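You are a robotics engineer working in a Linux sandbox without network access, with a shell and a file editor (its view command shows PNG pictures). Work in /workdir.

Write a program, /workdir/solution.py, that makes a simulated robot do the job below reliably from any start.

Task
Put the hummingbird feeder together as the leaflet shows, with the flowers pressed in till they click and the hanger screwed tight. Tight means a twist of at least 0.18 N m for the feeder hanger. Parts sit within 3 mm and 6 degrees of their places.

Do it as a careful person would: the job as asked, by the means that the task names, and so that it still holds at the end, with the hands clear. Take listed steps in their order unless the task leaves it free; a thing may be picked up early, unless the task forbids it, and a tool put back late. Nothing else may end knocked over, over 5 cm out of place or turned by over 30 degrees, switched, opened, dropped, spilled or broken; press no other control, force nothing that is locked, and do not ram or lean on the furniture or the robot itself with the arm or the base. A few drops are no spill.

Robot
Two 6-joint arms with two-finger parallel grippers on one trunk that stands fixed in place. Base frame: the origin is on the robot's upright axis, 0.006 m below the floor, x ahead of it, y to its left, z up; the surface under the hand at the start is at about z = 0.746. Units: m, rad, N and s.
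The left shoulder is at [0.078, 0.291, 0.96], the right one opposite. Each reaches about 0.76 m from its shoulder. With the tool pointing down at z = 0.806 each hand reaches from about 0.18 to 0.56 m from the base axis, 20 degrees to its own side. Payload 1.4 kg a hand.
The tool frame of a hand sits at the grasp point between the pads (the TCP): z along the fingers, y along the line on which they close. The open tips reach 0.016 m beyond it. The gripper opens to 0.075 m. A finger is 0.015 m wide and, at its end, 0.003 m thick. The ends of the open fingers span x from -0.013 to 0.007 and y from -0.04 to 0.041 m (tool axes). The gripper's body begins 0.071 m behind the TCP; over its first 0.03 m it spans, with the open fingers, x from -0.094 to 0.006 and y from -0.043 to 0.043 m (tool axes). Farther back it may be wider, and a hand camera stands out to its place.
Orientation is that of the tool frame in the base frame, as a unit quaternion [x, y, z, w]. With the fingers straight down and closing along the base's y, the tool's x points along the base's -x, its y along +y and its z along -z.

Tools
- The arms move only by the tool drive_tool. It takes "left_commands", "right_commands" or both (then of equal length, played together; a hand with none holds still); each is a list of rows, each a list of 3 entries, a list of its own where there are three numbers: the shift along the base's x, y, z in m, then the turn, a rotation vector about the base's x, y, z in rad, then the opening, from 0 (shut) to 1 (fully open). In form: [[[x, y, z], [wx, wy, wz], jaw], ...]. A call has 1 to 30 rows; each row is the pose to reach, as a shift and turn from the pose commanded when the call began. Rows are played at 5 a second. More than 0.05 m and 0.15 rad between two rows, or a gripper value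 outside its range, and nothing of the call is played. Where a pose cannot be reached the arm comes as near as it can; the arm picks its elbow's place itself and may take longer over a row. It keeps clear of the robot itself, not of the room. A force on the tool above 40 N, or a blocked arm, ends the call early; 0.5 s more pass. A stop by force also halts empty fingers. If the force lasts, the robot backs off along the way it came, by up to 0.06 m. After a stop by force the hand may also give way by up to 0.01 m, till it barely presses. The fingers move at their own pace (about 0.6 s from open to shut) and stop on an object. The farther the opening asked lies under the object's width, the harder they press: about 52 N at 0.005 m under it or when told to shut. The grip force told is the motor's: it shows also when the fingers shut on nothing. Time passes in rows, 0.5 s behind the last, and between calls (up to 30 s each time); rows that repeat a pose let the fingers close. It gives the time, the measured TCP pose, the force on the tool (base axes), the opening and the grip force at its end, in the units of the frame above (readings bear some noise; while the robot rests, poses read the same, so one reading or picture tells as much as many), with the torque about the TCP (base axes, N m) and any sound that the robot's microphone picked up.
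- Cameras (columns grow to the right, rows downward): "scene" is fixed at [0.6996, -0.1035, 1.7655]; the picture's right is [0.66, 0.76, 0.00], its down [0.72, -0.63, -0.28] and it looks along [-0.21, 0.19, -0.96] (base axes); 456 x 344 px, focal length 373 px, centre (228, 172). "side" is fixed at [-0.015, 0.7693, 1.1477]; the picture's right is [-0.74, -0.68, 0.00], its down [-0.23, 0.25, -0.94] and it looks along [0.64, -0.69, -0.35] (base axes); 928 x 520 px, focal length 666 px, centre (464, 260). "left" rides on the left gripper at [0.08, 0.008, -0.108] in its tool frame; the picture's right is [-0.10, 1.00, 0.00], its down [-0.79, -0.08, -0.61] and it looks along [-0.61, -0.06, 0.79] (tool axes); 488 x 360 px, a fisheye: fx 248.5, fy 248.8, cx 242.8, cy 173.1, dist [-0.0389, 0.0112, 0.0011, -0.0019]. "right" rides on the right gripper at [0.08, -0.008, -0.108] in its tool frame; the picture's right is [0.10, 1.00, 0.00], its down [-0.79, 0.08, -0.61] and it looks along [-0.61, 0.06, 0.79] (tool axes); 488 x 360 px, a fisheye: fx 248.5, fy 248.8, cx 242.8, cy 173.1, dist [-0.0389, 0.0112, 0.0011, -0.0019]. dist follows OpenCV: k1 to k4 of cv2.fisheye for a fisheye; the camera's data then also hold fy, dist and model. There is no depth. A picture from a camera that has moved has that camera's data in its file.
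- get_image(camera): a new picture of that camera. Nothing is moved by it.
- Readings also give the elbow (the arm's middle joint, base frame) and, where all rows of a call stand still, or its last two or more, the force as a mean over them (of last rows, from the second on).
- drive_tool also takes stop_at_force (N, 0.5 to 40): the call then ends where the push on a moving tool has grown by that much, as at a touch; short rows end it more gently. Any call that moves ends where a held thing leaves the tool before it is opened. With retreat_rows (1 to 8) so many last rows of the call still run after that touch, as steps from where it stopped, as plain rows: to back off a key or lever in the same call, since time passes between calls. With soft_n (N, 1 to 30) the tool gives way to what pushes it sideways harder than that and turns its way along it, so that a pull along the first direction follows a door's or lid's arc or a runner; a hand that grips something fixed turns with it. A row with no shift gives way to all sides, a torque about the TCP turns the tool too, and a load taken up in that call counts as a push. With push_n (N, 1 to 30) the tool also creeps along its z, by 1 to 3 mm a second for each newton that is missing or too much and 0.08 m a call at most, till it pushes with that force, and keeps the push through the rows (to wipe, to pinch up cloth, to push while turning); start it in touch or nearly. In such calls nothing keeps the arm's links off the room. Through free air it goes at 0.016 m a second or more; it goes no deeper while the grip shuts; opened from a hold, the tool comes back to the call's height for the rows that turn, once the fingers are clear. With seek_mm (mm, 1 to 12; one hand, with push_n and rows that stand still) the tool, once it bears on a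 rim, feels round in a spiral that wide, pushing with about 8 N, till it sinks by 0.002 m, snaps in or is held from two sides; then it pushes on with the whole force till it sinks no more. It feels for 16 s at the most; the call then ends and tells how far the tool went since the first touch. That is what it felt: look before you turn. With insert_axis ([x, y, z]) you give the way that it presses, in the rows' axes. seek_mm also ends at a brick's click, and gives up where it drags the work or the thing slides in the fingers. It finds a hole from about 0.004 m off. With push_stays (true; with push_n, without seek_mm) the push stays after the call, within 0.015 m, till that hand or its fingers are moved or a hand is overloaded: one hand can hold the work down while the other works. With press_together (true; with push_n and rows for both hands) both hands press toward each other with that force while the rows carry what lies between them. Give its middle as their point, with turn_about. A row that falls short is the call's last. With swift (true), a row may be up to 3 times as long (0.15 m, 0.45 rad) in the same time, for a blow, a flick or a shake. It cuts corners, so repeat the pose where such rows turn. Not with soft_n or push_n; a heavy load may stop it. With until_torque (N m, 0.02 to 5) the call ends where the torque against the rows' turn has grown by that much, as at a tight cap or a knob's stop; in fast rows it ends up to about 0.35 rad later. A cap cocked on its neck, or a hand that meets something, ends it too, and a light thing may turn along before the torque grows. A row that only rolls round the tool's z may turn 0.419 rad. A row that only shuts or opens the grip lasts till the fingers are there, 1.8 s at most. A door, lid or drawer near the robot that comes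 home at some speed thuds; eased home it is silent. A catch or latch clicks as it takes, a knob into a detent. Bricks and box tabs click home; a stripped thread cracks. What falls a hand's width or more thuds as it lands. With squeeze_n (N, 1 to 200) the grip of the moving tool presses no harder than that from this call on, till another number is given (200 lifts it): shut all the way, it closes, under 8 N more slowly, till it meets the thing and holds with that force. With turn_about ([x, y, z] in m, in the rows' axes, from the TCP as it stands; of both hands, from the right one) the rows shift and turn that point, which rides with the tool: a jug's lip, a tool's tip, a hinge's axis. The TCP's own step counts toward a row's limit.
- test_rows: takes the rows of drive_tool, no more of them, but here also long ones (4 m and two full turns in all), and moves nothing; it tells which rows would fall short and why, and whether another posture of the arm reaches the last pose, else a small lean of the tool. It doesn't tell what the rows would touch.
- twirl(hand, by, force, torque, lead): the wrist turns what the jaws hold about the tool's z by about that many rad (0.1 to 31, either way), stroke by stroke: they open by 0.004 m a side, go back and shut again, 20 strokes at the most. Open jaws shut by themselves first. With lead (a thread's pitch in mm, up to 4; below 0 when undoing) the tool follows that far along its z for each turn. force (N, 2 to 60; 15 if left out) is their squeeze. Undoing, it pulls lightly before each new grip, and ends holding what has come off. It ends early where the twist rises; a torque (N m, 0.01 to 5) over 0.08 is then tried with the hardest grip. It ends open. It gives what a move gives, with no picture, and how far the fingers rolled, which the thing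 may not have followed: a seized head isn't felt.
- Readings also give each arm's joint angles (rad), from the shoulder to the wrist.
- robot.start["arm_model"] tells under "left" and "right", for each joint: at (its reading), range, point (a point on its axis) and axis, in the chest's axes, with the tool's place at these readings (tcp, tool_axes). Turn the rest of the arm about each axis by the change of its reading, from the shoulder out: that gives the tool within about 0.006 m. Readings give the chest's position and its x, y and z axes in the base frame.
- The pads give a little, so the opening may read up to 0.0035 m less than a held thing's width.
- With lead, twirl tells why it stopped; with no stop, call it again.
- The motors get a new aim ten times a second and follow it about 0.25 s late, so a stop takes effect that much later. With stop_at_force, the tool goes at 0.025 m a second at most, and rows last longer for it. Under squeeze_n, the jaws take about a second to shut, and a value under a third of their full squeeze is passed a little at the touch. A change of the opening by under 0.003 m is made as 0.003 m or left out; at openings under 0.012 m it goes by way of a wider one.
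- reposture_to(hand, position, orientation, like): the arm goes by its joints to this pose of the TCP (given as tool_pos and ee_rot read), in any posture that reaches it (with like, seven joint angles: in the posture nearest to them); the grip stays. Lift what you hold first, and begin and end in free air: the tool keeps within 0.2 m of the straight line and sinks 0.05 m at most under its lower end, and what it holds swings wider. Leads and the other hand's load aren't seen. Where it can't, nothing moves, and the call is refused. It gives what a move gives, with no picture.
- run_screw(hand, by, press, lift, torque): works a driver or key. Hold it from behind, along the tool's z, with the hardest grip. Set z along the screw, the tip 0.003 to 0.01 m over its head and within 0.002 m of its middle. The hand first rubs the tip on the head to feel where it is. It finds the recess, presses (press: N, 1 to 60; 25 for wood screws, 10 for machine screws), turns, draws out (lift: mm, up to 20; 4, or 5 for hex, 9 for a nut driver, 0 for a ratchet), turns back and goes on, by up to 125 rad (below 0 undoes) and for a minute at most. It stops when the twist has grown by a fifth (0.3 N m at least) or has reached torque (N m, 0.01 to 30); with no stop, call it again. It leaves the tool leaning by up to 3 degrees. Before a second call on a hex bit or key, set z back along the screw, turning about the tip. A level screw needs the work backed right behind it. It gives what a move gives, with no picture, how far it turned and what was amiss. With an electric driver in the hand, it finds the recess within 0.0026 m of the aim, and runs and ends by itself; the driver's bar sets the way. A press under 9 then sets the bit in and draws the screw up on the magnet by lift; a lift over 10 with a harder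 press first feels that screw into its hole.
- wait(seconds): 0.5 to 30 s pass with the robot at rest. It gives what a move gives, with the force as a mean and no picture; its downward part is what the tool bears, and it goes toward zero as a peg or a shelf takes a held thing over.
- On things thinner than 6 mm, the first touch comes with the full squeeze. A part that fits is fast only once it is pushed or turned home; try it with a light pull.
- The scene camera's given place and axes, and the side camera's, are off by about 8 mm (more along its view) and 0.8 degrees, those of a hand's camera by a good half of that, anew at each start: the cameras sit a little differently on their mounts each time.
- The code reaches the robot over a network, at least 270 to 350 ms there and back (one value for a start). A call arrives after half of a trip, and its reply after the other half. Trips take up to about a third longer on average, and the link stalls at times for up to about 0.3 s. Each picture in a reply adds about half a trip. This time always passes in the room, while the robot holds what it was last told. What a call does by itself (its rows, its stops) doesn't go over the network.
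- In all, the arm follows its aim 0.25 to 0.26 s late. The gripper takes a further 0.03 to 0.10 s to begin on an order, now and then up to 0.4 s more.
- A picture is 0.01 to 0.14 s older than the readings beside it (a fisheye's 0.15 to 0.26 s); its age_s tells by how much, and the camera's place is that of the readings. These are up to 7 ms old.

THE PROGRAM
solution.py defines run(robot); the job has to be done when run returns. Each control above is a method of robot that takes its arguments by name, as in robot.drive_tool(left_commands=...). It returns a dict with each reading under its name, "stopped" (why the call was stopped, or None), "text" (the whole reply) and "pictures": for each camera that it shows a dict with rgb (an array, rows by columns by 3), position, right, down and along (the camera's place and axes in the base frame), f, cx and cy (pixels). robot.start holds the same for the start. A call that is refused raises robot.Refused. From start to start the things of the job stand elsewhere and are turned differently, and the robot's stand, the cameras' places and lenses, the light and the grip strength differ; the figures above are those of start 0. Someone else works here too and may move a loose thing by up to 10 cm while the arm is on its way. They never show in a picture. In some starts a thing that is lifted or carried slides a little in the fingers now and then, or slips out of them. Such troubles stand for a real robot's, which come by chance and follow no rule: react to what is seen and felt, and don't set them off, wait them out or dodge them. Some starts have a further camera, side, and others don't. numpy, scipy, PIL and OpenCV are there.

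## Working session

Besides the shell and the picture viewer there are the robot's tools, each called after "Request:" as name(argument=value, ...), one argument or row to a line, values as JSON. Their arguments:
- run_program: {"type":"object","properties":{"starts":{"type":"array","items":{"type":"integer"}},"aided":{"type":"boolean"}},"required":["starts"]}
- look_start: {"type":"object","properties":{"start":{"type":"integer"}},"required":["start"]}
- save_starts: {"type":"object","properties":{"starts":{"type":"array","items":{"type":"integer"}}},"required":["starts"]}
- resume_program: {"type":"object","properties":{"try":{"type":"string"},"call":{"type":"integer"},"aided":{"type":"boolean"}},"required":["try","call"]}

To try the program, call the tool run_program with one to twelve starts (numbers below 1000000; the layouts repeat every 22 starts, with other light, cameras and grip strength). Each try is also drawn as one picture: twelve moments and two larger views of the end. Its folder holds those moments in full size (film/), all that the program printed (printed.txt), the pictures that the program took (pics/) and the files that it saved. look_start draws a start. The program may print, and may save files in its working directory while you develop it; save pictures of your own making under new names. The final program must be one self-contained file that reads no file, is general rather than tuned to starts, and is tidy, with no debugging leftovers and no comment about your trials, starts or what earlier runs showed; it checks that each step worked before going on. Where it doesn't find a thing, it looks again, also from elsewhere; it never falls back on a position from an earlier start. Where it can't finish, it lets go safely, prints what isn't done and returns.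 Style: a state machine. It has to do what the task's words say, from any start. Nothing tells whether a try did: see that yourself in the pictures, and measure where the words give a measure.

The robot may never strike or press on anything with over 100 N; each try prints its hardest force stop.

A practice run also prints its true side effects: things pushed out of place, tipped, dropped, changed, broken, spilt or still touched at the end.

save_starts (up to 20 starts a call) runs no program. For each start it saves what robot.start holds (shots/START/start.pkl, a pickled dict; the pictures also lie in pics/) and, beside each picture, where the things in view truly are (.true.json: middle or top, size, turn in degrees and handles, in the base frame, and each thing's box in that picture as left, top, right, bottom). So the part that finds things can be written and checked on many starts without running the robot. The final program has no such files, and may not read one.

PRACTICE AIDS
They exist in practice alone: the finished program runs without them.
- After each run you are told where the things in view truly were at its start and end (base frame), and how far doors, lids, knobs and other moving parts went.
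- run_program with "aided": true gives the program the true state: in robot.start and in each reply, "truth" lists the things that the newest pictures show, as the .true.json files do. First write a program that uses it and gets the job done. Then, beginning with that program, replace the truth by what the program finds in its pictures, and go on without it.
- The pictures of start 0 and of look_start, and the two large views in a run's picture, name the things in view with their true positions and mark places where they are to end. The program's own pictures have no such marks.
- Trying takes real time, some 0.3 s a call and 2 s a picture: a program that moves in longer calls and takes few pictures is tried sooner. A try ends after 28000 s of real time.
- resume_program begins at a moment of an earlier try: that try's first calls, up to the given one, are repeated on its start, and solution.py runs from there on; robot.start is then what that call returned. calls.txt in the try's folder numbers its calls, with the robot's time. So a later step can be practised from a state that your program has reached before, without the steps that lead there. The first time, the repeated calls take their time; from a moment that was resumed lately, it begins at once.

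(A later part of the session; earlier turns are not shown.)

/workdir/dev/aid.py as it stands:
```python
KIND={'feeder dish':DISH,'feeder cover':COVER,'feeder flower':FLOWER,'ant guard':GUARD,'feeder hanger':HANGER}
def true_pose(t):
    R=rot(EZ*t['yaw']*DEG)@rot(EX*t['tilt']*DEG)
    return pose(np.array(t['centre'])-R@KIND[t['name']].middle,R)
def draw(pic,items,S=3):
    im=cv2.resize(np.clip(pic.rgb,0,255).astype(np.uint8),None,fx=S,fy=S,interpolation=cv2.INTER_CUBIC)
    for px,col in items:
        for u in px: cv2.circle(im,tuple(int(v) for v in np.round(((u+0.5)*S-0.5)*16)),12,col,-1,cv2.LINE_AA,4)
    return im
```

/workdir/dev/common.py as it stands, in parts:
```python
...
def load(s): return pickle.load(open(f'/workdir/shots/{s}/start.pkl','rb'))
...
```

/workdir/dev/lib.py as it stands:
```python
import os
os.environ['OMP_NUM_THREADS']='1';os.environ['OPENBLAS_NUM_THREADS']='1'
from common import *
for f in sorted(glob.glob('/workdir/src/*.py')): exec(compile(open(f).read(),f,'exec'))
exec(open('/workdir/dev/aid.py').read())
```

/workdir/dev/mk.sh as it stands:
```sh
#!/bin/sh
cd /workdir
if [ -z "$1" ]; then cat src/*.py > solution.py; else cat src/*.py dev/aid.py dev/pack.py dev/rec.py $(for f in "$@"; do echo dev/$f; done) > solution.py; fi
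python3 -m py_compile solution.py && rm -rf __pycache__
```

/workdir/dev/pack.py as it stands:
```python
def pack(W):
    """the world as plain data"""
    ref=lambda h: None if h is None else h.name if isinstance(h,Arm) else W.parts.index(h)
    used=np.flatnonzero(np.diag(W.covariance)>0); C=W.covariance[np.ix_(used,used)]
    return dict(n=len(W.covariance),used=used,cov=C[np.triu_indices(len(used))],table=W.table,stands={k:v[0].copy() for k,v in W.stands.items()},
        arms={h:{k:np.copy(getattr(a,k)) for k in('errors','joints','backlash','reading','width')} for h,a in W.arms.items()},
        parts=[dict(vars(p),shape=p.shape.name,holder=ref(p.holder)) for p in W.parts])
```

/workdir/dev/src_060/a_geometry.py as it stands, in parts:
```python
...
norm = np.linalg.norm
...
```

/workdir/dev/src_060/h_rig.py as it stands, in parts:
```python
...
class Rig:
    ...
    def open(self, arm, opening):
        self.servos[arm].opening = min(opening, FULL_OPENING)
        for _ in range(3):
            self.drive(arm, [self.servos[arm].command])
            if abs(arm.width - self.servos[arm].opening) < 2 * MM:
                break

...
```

View /workdir/dev/a.png

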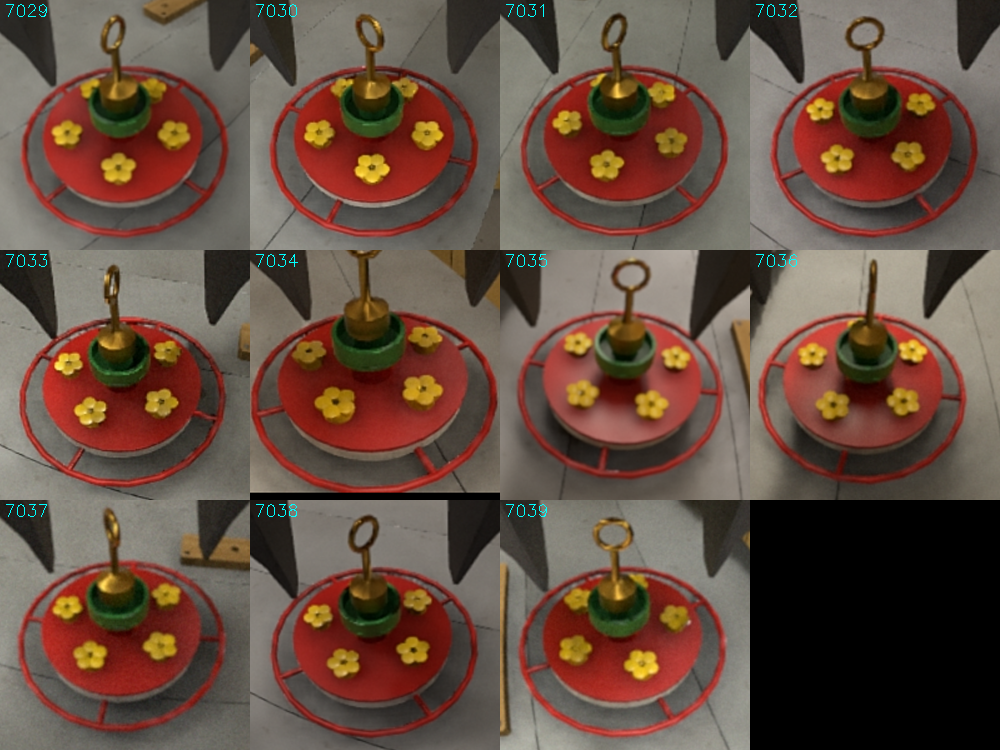

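```bash
cd /workdir && dev/mk.sh trace.py
```

```text
(no output)
```

Request:
run_program(
  starts=[7029,7039],
  aided=true,
)

```text
start 7029: the program ran to its end; ended at 736 s after 379 calls; force stops 0; side effects: none; picture: runs/061_start7029/film.png
truly, at the start (base frame, m): feeder dish middle [0.486, 0.085, 0.778], turned -35.0 degrees; feeder cover middle [0.387, 0.342, 0.753], turned 4.0 degrees; ant guard middle [0.596, -0.156, 0.746], turned -139.0 degrees; feeder flower middle [0.379, -0.096, 0.749], turned 47.0 degrees; feeder flower middle [0.607, -0.233, 0.749], turned -19.0 degrees; feeder flower middle [0.38, -0.403, 0.749], turned -6.0 degrees; feeder flower middle [0.282, -0.193, 0.749], turned -132.0 degrees; feeder flower middle [0.536, -0.289, 0.749], turned 36.0 degrees; feeder hanger middle [0.5, -0.12, 0.747], turned -167.0 degrees
truly, at the end (base frame, m): feeder dish middle [0.321, 0.049, 0.778], turned -71.0 degrees; feeder cover middle [0.321, 0.049, 0.776], turned -69.0 degrees; ant guard middle [0.321, 0.049, 0.8], turned -115.0 degrees; feeder flower middle [0.333, 0.093, 0.773], turned 52.0 degrees; feeder flower middle [0.283, 0.074, 0.773], turned 21.0 degrees; feeder flower middle [0.366, 0.052, 0.773], turned 31.0 degrees; feeder flower middle [0.286, 0.021, 0.773], turned -154.0 degrees; feeder flower middle [0.337, 0.007, 0.773], turned 107.0 degrees; feeder hanger middle [0.321, 0.049, 0.845], turned -47.0 degrees
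The feeder is put together.

start 7039: the program ran to its end; ended at 755 s after 403 calls; force stops 0; side effects: none; picture: runs/061_start7039/film.png
truly, at the start (base frame, m): feeder dish middle [0.468, 0.117, 0.772], turned -115.0 degrees; feeder cover middle [0.599, 0.413, 0.747], turned 0.0 degrees; ant guard middle [0.637, 0.166, 0.74], turned 71.0 degrees; feeder flower middle [0.482, -0.19, 0.743], turned -94.0 degrees; feeder flower middle [0.304, 0.077, 0.743], turned -52.0 degrees; feeder flower middle [0.657, 0.086, 0.743], turned -156.0 degrees; feeder flower middle [0.515, -0.079, 0.743], turned -4.0 degrees; feeder flower middle [0.36, -0.209, 0.743], turned -129.0 degrees; feeder hanger middle [0.476, -0.313, 0.741], turned -120.0 degrees
truly, at the end (base frame, m): feeder dish middle [0.312, -0.067, 0.772], turned -177.0 degrees; feeder cover middle [0.312, -0.067, 0.77], turned -103.0 degrees; ant guard middle [0.312, -0.067, 0.794], turned -6.0 degrees; feeder flower middle [0.302, -0.111, 0.766], turned -52.0 degrees; feeder flower middle [0.346, -0.037, 0.766], turned -85.0 degrees; feeder flower middle [0.294, -0.025, 0.766], turned 97.0 degrees; feeder flower middle [0.267, -0.071, 0.766], turned -10.0 degrees; feeder flower middle [0.351, -0.09, 0.766], turned -134.0 degrees; feeder hanger middle [0.312, -0.067, 0.838], turned 9.0 degrees
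The feeder is put together.
```

```bash
cd /workdir/dev && cat > t66.py <<'E'
import sys,glob,json,os
d='/workdir/runs/'+sys.argv[1]; a,b=int(sys.argv[2]),int(sys.argv[3]); last=0; out=''
for l in open(d+'/calls.txt'):
    n,t,_,k=l.split()[:4]; n=int(n); t=float(t)
    if a<=n<=b:
        if k=='get_image':
            f=glob.glob(f'{d}/pics/{n:03d}_*.json')[0]; c=f.split('_')[-1][0]
            out+=f'\n' if c=='s' else ''
            out+=f'[{n}{c}] '
        else: out+=f'{t-last:.1f} '
    last=t
print(out)
E
python3 t66.py 060_start7029 70 330; echo; python3 t66.py 060_start7039 70 480
```

```text
Traceback (most recent call last):
  File "/workdir/dev/t66.py", line 7, in <module>
    f=glob.glob(f'{d}/pics/{n:03d}_*.json')[0]; c=f.split('_')[-1][0]
      ~~~~~~~~~~~~~~~~~~~~~~~~~~~~~~~~~~~~~^^^
IndexError: list index out of range
Traceback (most recent call last):
  File "/workdir/dev/t66.py", line 7, in <module>
    f=glob.glob(f'{d}/pics/{n:03d}_*.json')[0]; c=f.split('_')[-1][0]
      ~~~~~~~~~~~~~~~~~~~~~~~~~~~~~~~~~~~~~^^^
IndexError: list index out of range
```

```bash
cd /workdir/runs && ls 060_start7029/pics | grep png | tr '\n' ' ' | sed 's/.png//g; s/_left/l/g; s/_right/r/g; s/_scene/s/g'; echo; grep get_image 060_start7029/calls.txt | cut -d' ' -f1 | tr '\n' ' '
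```

```text
000l 000r 000s 000_side 001s 005s 007l 009l 012l 015l 017l 020r 022r 026r 029r 031r 034r 035s 040l 042l 048l 054l 059l 062l 070l 071s 073l 076l 079l 084l 087l 089l 091l 100l 101s 105r 107r 109r 114r 116r 119r 122r 137r 138s 139r 140s 142r 144r 150r 154r 157r 159r 161r 173r 174s 176r 178r 180r 185r 187r 189r 191r 202r 203s 205r 207r 209r 214r 216r 218r 221r 232r 233s 235r 237r 241r 242s 244r 247r 253r 258r 262r 265r 271r 272s 274r 276r 280r 284r 287r 289r 291r 303r 304s 306r 308r 310r 312r 316r 318r 321r 323r 330r 331s 335l 337l 339l 344l 346l 352l 353s 355l 357l 359l 363l 365l 367l 370l 386l 401l 413l 428l 442l 457l 472l 483l 
1 4 6 8 10 12 14 16 18 21 23 25 27 28 31 33 38 43 47 49 55 56 58 60 63 67 69 71 73 80 81 84 86 88 92 94 96 99 112 113 114 115 117 119 124 128 130 132 134 145 146 148 150 152 156 158 160 162 172 173 175 177 179 183 185 187 190 200 201 203 205 209 210 212 215 220 225 229 231 237 238 240 242 246 250 252 254 256 267 268 270 272 274 276 280 282 284 286 293 294 298 300 302 306 308 314 315 317 319 321 325 327 329 332 347 361 372 386 400 414 428 439 
```

```bash
cd /workdir/dev && cat > t66.py <<'E'
import sys,glob,json,os,cv2,numpy as np
d='/workdir/runs/'+sys.argv[1]; a,b=int(sys.argv[2]),int(sys.argv[3]); last=0; out=''
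F=iter([f for f in sorted(glob.glob(d+'/pics/*.png')) if '/000_' not in f]); ims=[]
for l in open(d+'/calls.txt'):
    n,t,_,k=l.split()[:4]; n=int(n); t=float(t)
    if k=='get_image': f=next(F); c=f.split('_')[-1][0]
    if a<=n<=b:
        if k=='get_image':
            out+=f'\n' if c=='s' else ''
            out+=f'[{n}{c}] '
            if str(n) in sys.argv[4:]:
                im=cv2.resize(cv2.imread(f),(366,270)); cv2.putText(im,str(n),(4,16),0,.55,(255,255,0),1); ims.append(im)
        else: out+=f'{t-last:.1f} '
    last=t
if ims:
    while len(ims)%4: ims.append(ims[0]*0)
    cv2.imwrite('/workdir/dev/a.png',np.vstack([np.hstack(ims[i:i+4]) for i in range(0,len(ims),4)]))
else: print(out)
E
python3 t66.py 060_start7029 80 270; echo; python3 t66.py 060_start7039 70 480;  python3 t66.py 060_start7029 80 270 92 96 99 112 114 205 209 212
```

```text
[80l] 
[81s] 5.8 4.3 [84r] 3.7 [86r] 2.4 [88r] 2.8 1.2 2.4 [92r] 4.2 [94r] 2.6 [96r] 1.6 1.2 [99r] 1.6 2.3 1.5 3.1 1.3 1.7 1.7 2.1 1.7 1.3 2.3 2.5 [112r] 
[113s] [114r] 
[115s] 5.5 [117r] 3.8 [119r] 2.4 1.4 1.6 1.3 [124r] 3.1 1.4 2.3 [128r] 6.3 [130r] 2.9 [132r] 1.7 [134r] 1.5 2.4 1.4 1.3 1.7 1.8 1.7 1.7 1.4 2.0 [145r] 
[146s] 4.6 [148r] 3.7 [150r] 2.4 [152r] 2.9 1.2 2.4 [156r] 4.0 [158r] 3.0 [160r] 1.6 [162r] 1.5 2.3 1.3 1.6 1.7 1.6 1.8 1.3 2.1 [172r] 
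[173s] 5.1 [175r] 3.7 [177r] 2.4 [179r] 2.8 1.2 2.3 [183r] 5.0 [185r] 2.6 [187r] 1.8 1.2 [190r] 1.7 2.1 1.4 1.3 1.6 1.7 1.6 1.3 2.1 [200r] 
[201s] 4.9 [203r] 5.5 [205r] 2.1 1.1 2.6 [209r] 
[210s] 9.8 [212r] 3.7 1.2 [215r] 1.5 1.4 1.2 1.3 [220r] 2.4 1.3 1.2 1.3 [225r] 2.6 1.5 2.3 [229r] 9.1 [231r] 2.7 2.0 1.8 1.2 3.2 [237r] 
[238s] 4.9 [240r] 5.5 [242r] 2.3 1.3 1.3 [246r] 2.8 1.3 2.3 [250r] 6.3 [252r] 3.0 [254r] 1.7 [256r] 1.6 2.1 1.5 1.4 1.8 1.7 1.6 1.7 1.4 2.1 [267r] 
[268s] 5.0 [270r] 

1.5 2.6 2.7 1.2 3.0 [75l] 
[76s] 6.5 2.8 [79r] 4.2 [81r] 2.5 [83r] 2.9 1.3 2.3 [87r] 4.4 [89r] 2.9 [91r] 1.6 [93r] 1.6 1.3 1.3 2.2 1.3 1.6 1.6 1.7 1.2 2.1 [104r] 
[105s] 3.3 [107r] 3.8 [109r] 2.4 [111r] 3.0 1.3 2.2 [115r] 3.6 [117r] 2.6 [119r] 1.6 1.3 [122r] 1.6 2.1 1.2 1.7 1.6 1.6 1.2 2.1 [131r] 
[132s] 3.8 [134r] 4.0 [136r] 2.3 [138r] 2.8 1.2 2.3 [142r] 4.8 [144r] 2.9 [146r] 1.7 1.2 [149r] 1.5 2.1 1.2 1.8 1.6 1.7 1.2 2.0 [158r] 
[159s] 4.2 [161r] 3.6 [163r] 2.2 1.3 1.4 1.2 [168r] 2.9 1.2 2.2 [172r] 3.5 [174r] 3.1 [176r] 1.6 [178r] 1.6 2.0 1.3 1.6 1.7 1.6 1.7 1.2 2.1 [188r] 
[189s] 4.0 5.5 [192l] 4.4 1.1 2.2 [196l] 
[197s] 2.7 [199l] 3.7 [201l] 2.3 1.4 [204l] 3.0 1.2 2.3 [208l] 4.6 [210l] 3.2 [212l] 1.6 1.2 [215l] 1.7 2.1 1.5 3.0 3.1 3.1 3.0 3.1 1.6 1.4 [226l] 2.9 [228l] 3.4 [230l] 1.6 1.2 [233l] 1.6 1.5 1.2 1.7 2.7 
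[239s] 4.0 [241l] 2.8 2.0 1.7 1.3 3.0 [247l] 5.3 [249l] 
[250s] [251l] 3.9 [253l] 2.0 [255l] 2.4 2.5 1.2 1.6 1.6 1.7 1.8 1.2 2.1 [265l] 3.7 [267l] 2.0 [269l] 2.4 2.6 1.2 1.7 1.6 1.6 1.7 1.7 1.2 2.1 [280l] 3.2 [282l] 1.9 [284l] 2.3 1.3 1.2 2.7 1.2 1.6 1.6 1.6 1.6 1.7 1.6 1.3 2.1 [298l] 
[299s] [300l] 3.4 [302l] 1.9 1.4 1.3 1.2 1.2 [308l] 2.4 1.3 1.3 1.3 1.2 2.7 1.2 1.6 1.7 1.6 1.6 1.2 2.0 [322l] 3.6 [324l] 2.0 1.3 [327l] 2.3 1.3 2.4 1.2 1.6 1.7 1.7 1.6 1.8 1.2 2.1 [339l] 3.8 [341l] 2.0 [343l] 2.3 2.4 1.2 1.7 1.6 1.8 1.7 1.7 1.6 1.2 2.1 [355l] 
[356s] 9.0 5.0 [359r] 4.2 [361r] 2.4 1.2 [364r] 2.9 1.2 2.3 [368r] 8.7 [370r] 2.5 2.0 1.6 1.3 3.0 [376r] 
[377s] 3.0 [379r] 3.9 [381r] 2.4 [383r] 2.9 1.2 2.3 [387r] 5.2 [389r] 3.2 [391r] 1.6 1.2 [394r] 1.6 2.3 1.3 1.6 1.6 1.6 1.2 2.3 [403r] 
[404s] 4.4 5.2 [407l] 3.5 [409l] 2.3 1.2 1.2 1.3 [414l] 2.7 1.3 2.2 [418l] 4.7 [420l] 2.8 [422l] 1.6 [424l] 1.6 2.2 2.5 1.6 1.3 3.0 [431l] 
[432s] 9.3 3.5 [435r] 3.6 [437r] 2.4 [439r] 3.1 1.2 2.3 [443r] 8.2 1.7 1.2 2.8 [448r] 
[449s] 6.2 [451r] 3.7 [453r] 2.4 [455r] 2.6 1.3 2.2 [459r] 5.9 [461r] 2.5 2.1 1.6 1.2 3.1 [467r] 
[468s] 6.5 [470r] 3.7 [472r] 2.5 1.3 1.2 [476r] 3.1 1.3 2.2 [480r] 
```

View /workdir/dev/a.png

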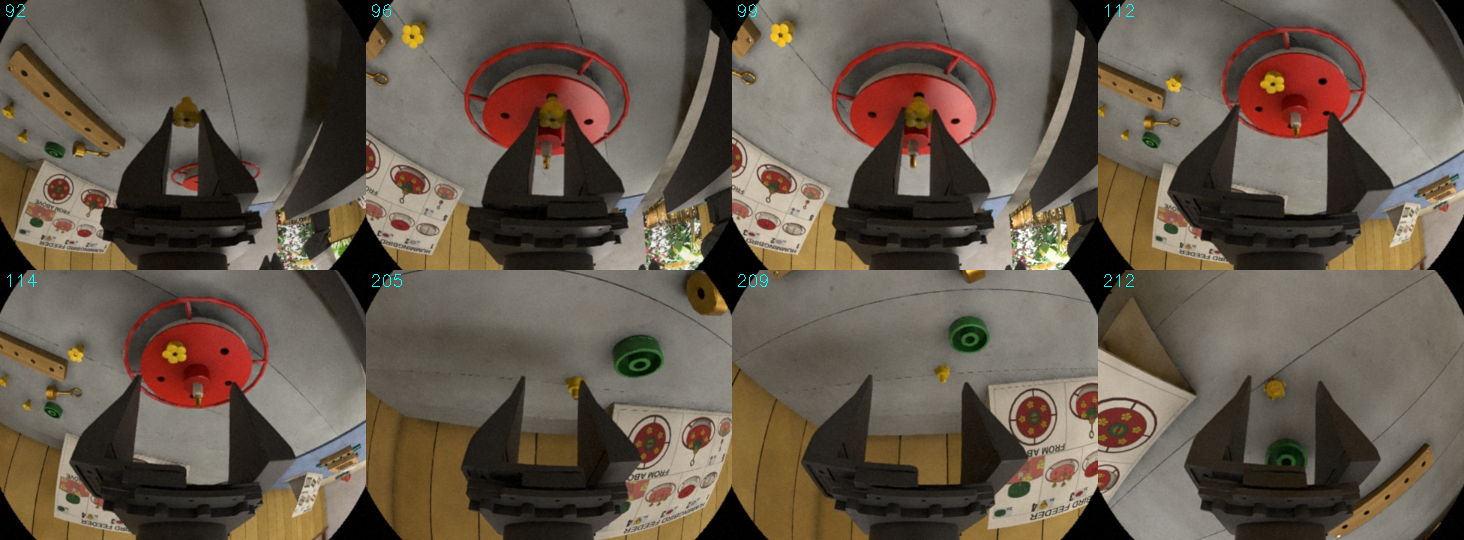

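```bash
cd /workdir && cat > solution.py <<'E'
def run(robot):
    print(" | ".join(l for l in robot.start["text"].split("\n") if not l.startswith(("left_", "chest", "right_elbow"))))
E
```

```text
(no output)
```

Request:
resume_program(
  try="060_start7029",
  call=106,
)

```text
start 7029: the program ran to its end; ended at 204 s after 0 calls; force stops 0; side effects: hf flower3 is still touched; picture: runs/062_start7029/film.png
truly, at the start (base frame, m): feeder dish middle [0.486, 0.085, 0.778], turned -35.0 degrees; feeder cover middle [0.387, 0.342, 0.753], turned 4.0 degrees; ant guard middle [0.596, -0.156, 0.746], turned -139.0 degrees; feeder flower middle [0.379, -0.096, 0.749], turned 47.0 degrees; feeder flower middle [0.607, -0.233, 0.749], turned -19.0 degrees; feeder flower middle [0.38, -0.403, 0.749], turned -6.0 degrees; feeder flower middle [0.282, -0.193, 0.749], turned -132.0 degrees; feeder flower middle [0.536, -0.289, 0.749], turned 36.0 degrees; feeder hanger middle [0.5, -0.12, 0.747], turned -167.0 degrees
truly, at the end (base frame, m): feeder dish middle [0.325, 0.053, 0.778], turned -50.0 degrees; feeder cover middle [0.326, 0.054, 0.776], turned -49.0 degrees; ant guard middle [0.596, -0.156, 0.746], turned -139.0 degrees; feeder flower middle [0.379, -0.096, 0.749], turned 47.0 degrees; feeder flower middle [0.607, -0.233, 0.749], turned -19.0 degrees; feeder flower middle [0.38, -0.403, 0.749], turned -6.0 degrees; feeder flower middle [0.303, 0.015, 0.773], turned -133.0 degrees; feeder flower middle [0.536, -0.289, 0.749], turned 36.0 degrees; feeder hanger middle [0.5, -0.12, 0.747], turned -167.0 degrees
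t: 204.1 | right_tool_pos: [0.2946, 0.0268, 0.7969] | right_ee_rot: [-0.471, 0.866, 0.097, 0.138] | right_wrist_force: [-2.5, 0.0, 6.4] | right_moment: [0.19, 0.0, 0.03] | right_grip_width: 0.0216 | right_grasp_force: 53.8 | right_joint angles: [0.93, 0.555, 0.0, 1.873, 0.379, 1.511, -0.056] | right joints allow a turn about the tool's z of: [2.094, -2.094] | heard: snap
```

Request:
resume_program(
  try="060_start7029",
  call=107,
)

```text
start 7029: the program ran to its end; ended at 206 s after 0 calls; force stops 1, the hardest at 40 N; side effects: hf flower3 is still touched; picture: runs/063_start7029/film.png
truly, at the start (base frame, m): feeder dish middle [0.486, 0.085, 0.778], turned -35.0 degrees; feeder cover middle [0.387, 0.342, 0.753], turned 4.0 degrees; ant guard middle [0.596, -0.156, 0.746], turned -139.0 degrees; feeder flower middle [0.379, -0.096, 0.749], turned 47.0 degrees; feeder flower middle [0.607, -0.233, 0.749], turned -19.0 degrees; feeder flower middle [0.38, -0.403, 0.749], turned -6.0 degrees; feeder flower middle [0.282, -0.193, 0.749], turned -132.0 degrees; feeder flower middle [0.536, -0.289, 0.749], turned 36.0 degrees; feeder hanger middle [0.5, -0.12, 0.747], turned -167.0 degrees
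truly, at the end (base frame, m): feeder dish middle [0.325, 0.056, 0.778], turned -52.0 degrees; feeder cover middle [0.325, 0.056, 0.777], turned -47.0 degrees; ant guard middle [0.596, -0.156, 0.746], turned -139.0 degrees; feeder flower middle [0.379, -0.096, 0.749], turned 47.0 degrees; feeder flower middle [0.607, -0.233, 0.749], turned -19.0 degrees; feeder flower middle [0.303, 0.016, 0.774], turned -131.0 degrees; feeder flower middle [0.536, -0.289, 0.749], turned 36.0 degrees; feeder hanger middle [0.5, -0.12, 0.747], turned -167.0 degrees
t: 206.2 | right_tool_pos: [0.2968, 0.0277, 0.799] | right_ee_rot: [-0.469, 0.866, 0.101, 0.141] | right_wrist_force: [-1.1, 1.4, -0.6] | right_moment: [0.05, 0.04, -0.01] | right_grip_width: 0.0218 | right_grasp_force: 54.3 | right_joint angles: [0.925, 0.552, 0.0, 1.871, 0.375, 1.504, -0.056] | right joints allow a turn about the tool's z of: [2.094, -2.094] | stops so far: 1, the hardest at 40 N | stopped in row 4 (right hand): the force on the tool passed its limit at 40 N (the readings are from after the stop); the commanded pose is now the measured one
```

```bash
cd /workdir && dev/mk.sh && cmp solution.py dev/final_060.py && cd dev && python3 t66.py 060_start7039 70 480 188 196 210 215 226 239 241 247 249 251 298 300
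```

```text
(no output)
```

View /workdir/dev/a.png

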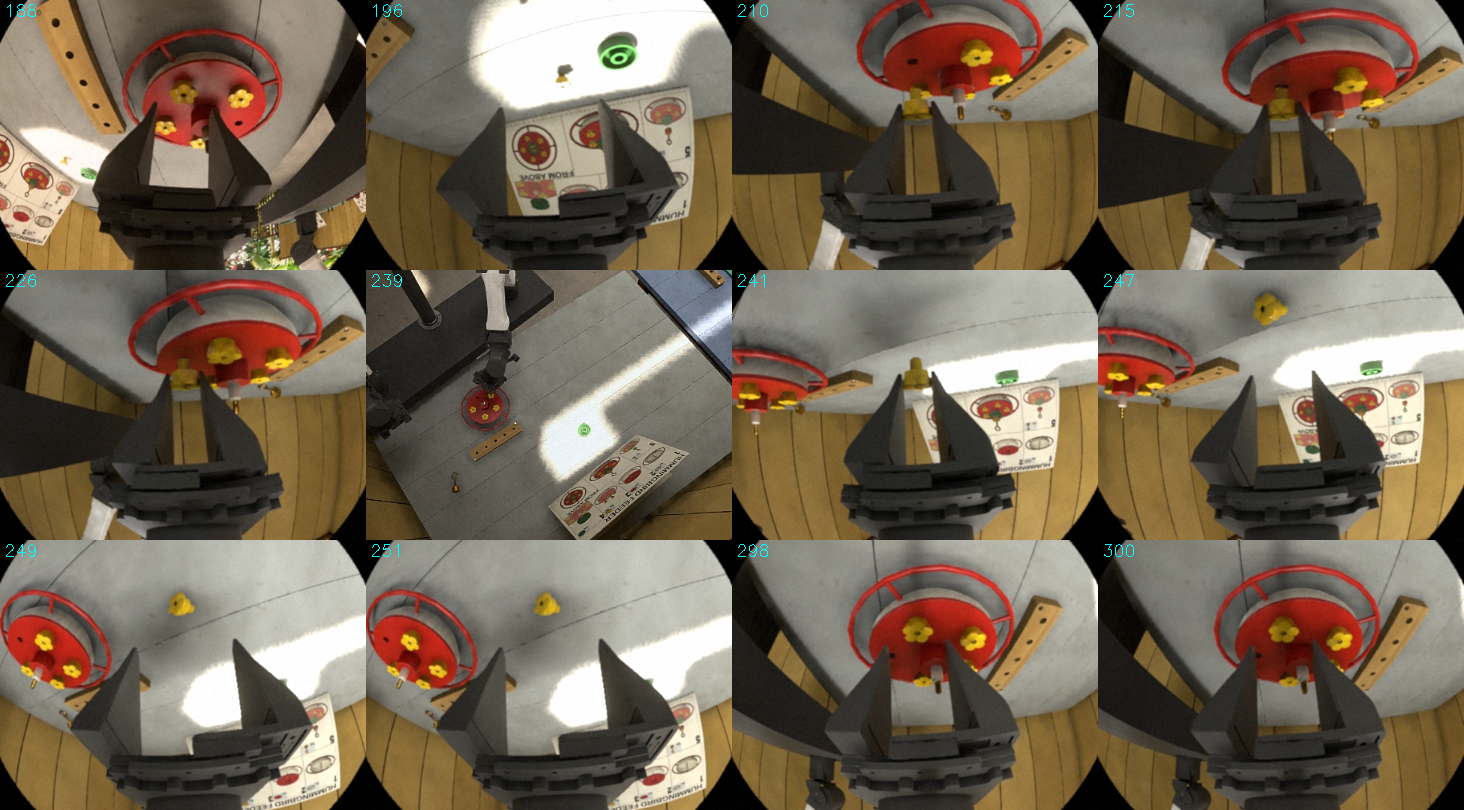

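```bash
cd /workdir/dev
cat > t67.py <<'E'
from snap import *
import glob
R=[]
for d in sorted(glob.glob('/workdir/runs/05[568]_*')+glob.glob('/workdir/runs/061_*')):
    L=pickle.load(open(d+'/log.pkl','rb'))
    for i,(n,k,p) in enumerate(L):
        if isinstance(p,dict) and p.get('heard')=='snap':
            h='left' if 'left_commands' in k else 'right'; q=L[i+1][2]
            if p[h+'_grasp_force']>20:
                Rm=Rotation.from_quat(p[h+'_ee_rot']).as_matrix()
                R.append([norm(p[h+'_moment'][:2]),*(Rm.T@p[h+'_moment'])[:2],norm(p[h+'_wrist_force'][:2]),norm(q[h+'_moment'][:2]),q[h+'_wrist_force'][2]])
R=np.array(R); np.set_printoptions(precision=2,suppress=True); print(len(R),'|M| Mx_tool My_tool Fxy |M|after Fz after'); print(np.percentile(R,[0,10,50,90,97,100],axis=0))
print('7029',Rotation.from_quat([-0.471,0.866,0.097,0.138]).as_matrix().T@[.19,0,.03])
E
python3 t67.py
```

```text
106 |M| Mx_tool My_tool Fxy |M|after Fz after
[[ 0.01 -0.3  -0.44  0.1   0.01 -1.  ]
 [ 0.04 -0.08 -0.21  0.45  0.03 -0.4 ]
 [ 0.11  0.02 -0.09  1.21  0.08  0.7 ]
 [ 0.24  0.15  0.02  2.46  0.14  2.5 ]
 [ 0.37  0.19  0.04  2.97  0.18  3.4 ]
 [ 0.47  0.28  0.08  5.55  0.32  4.  ]]
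7029 [-0.11 -0.16 -0.  ]
```

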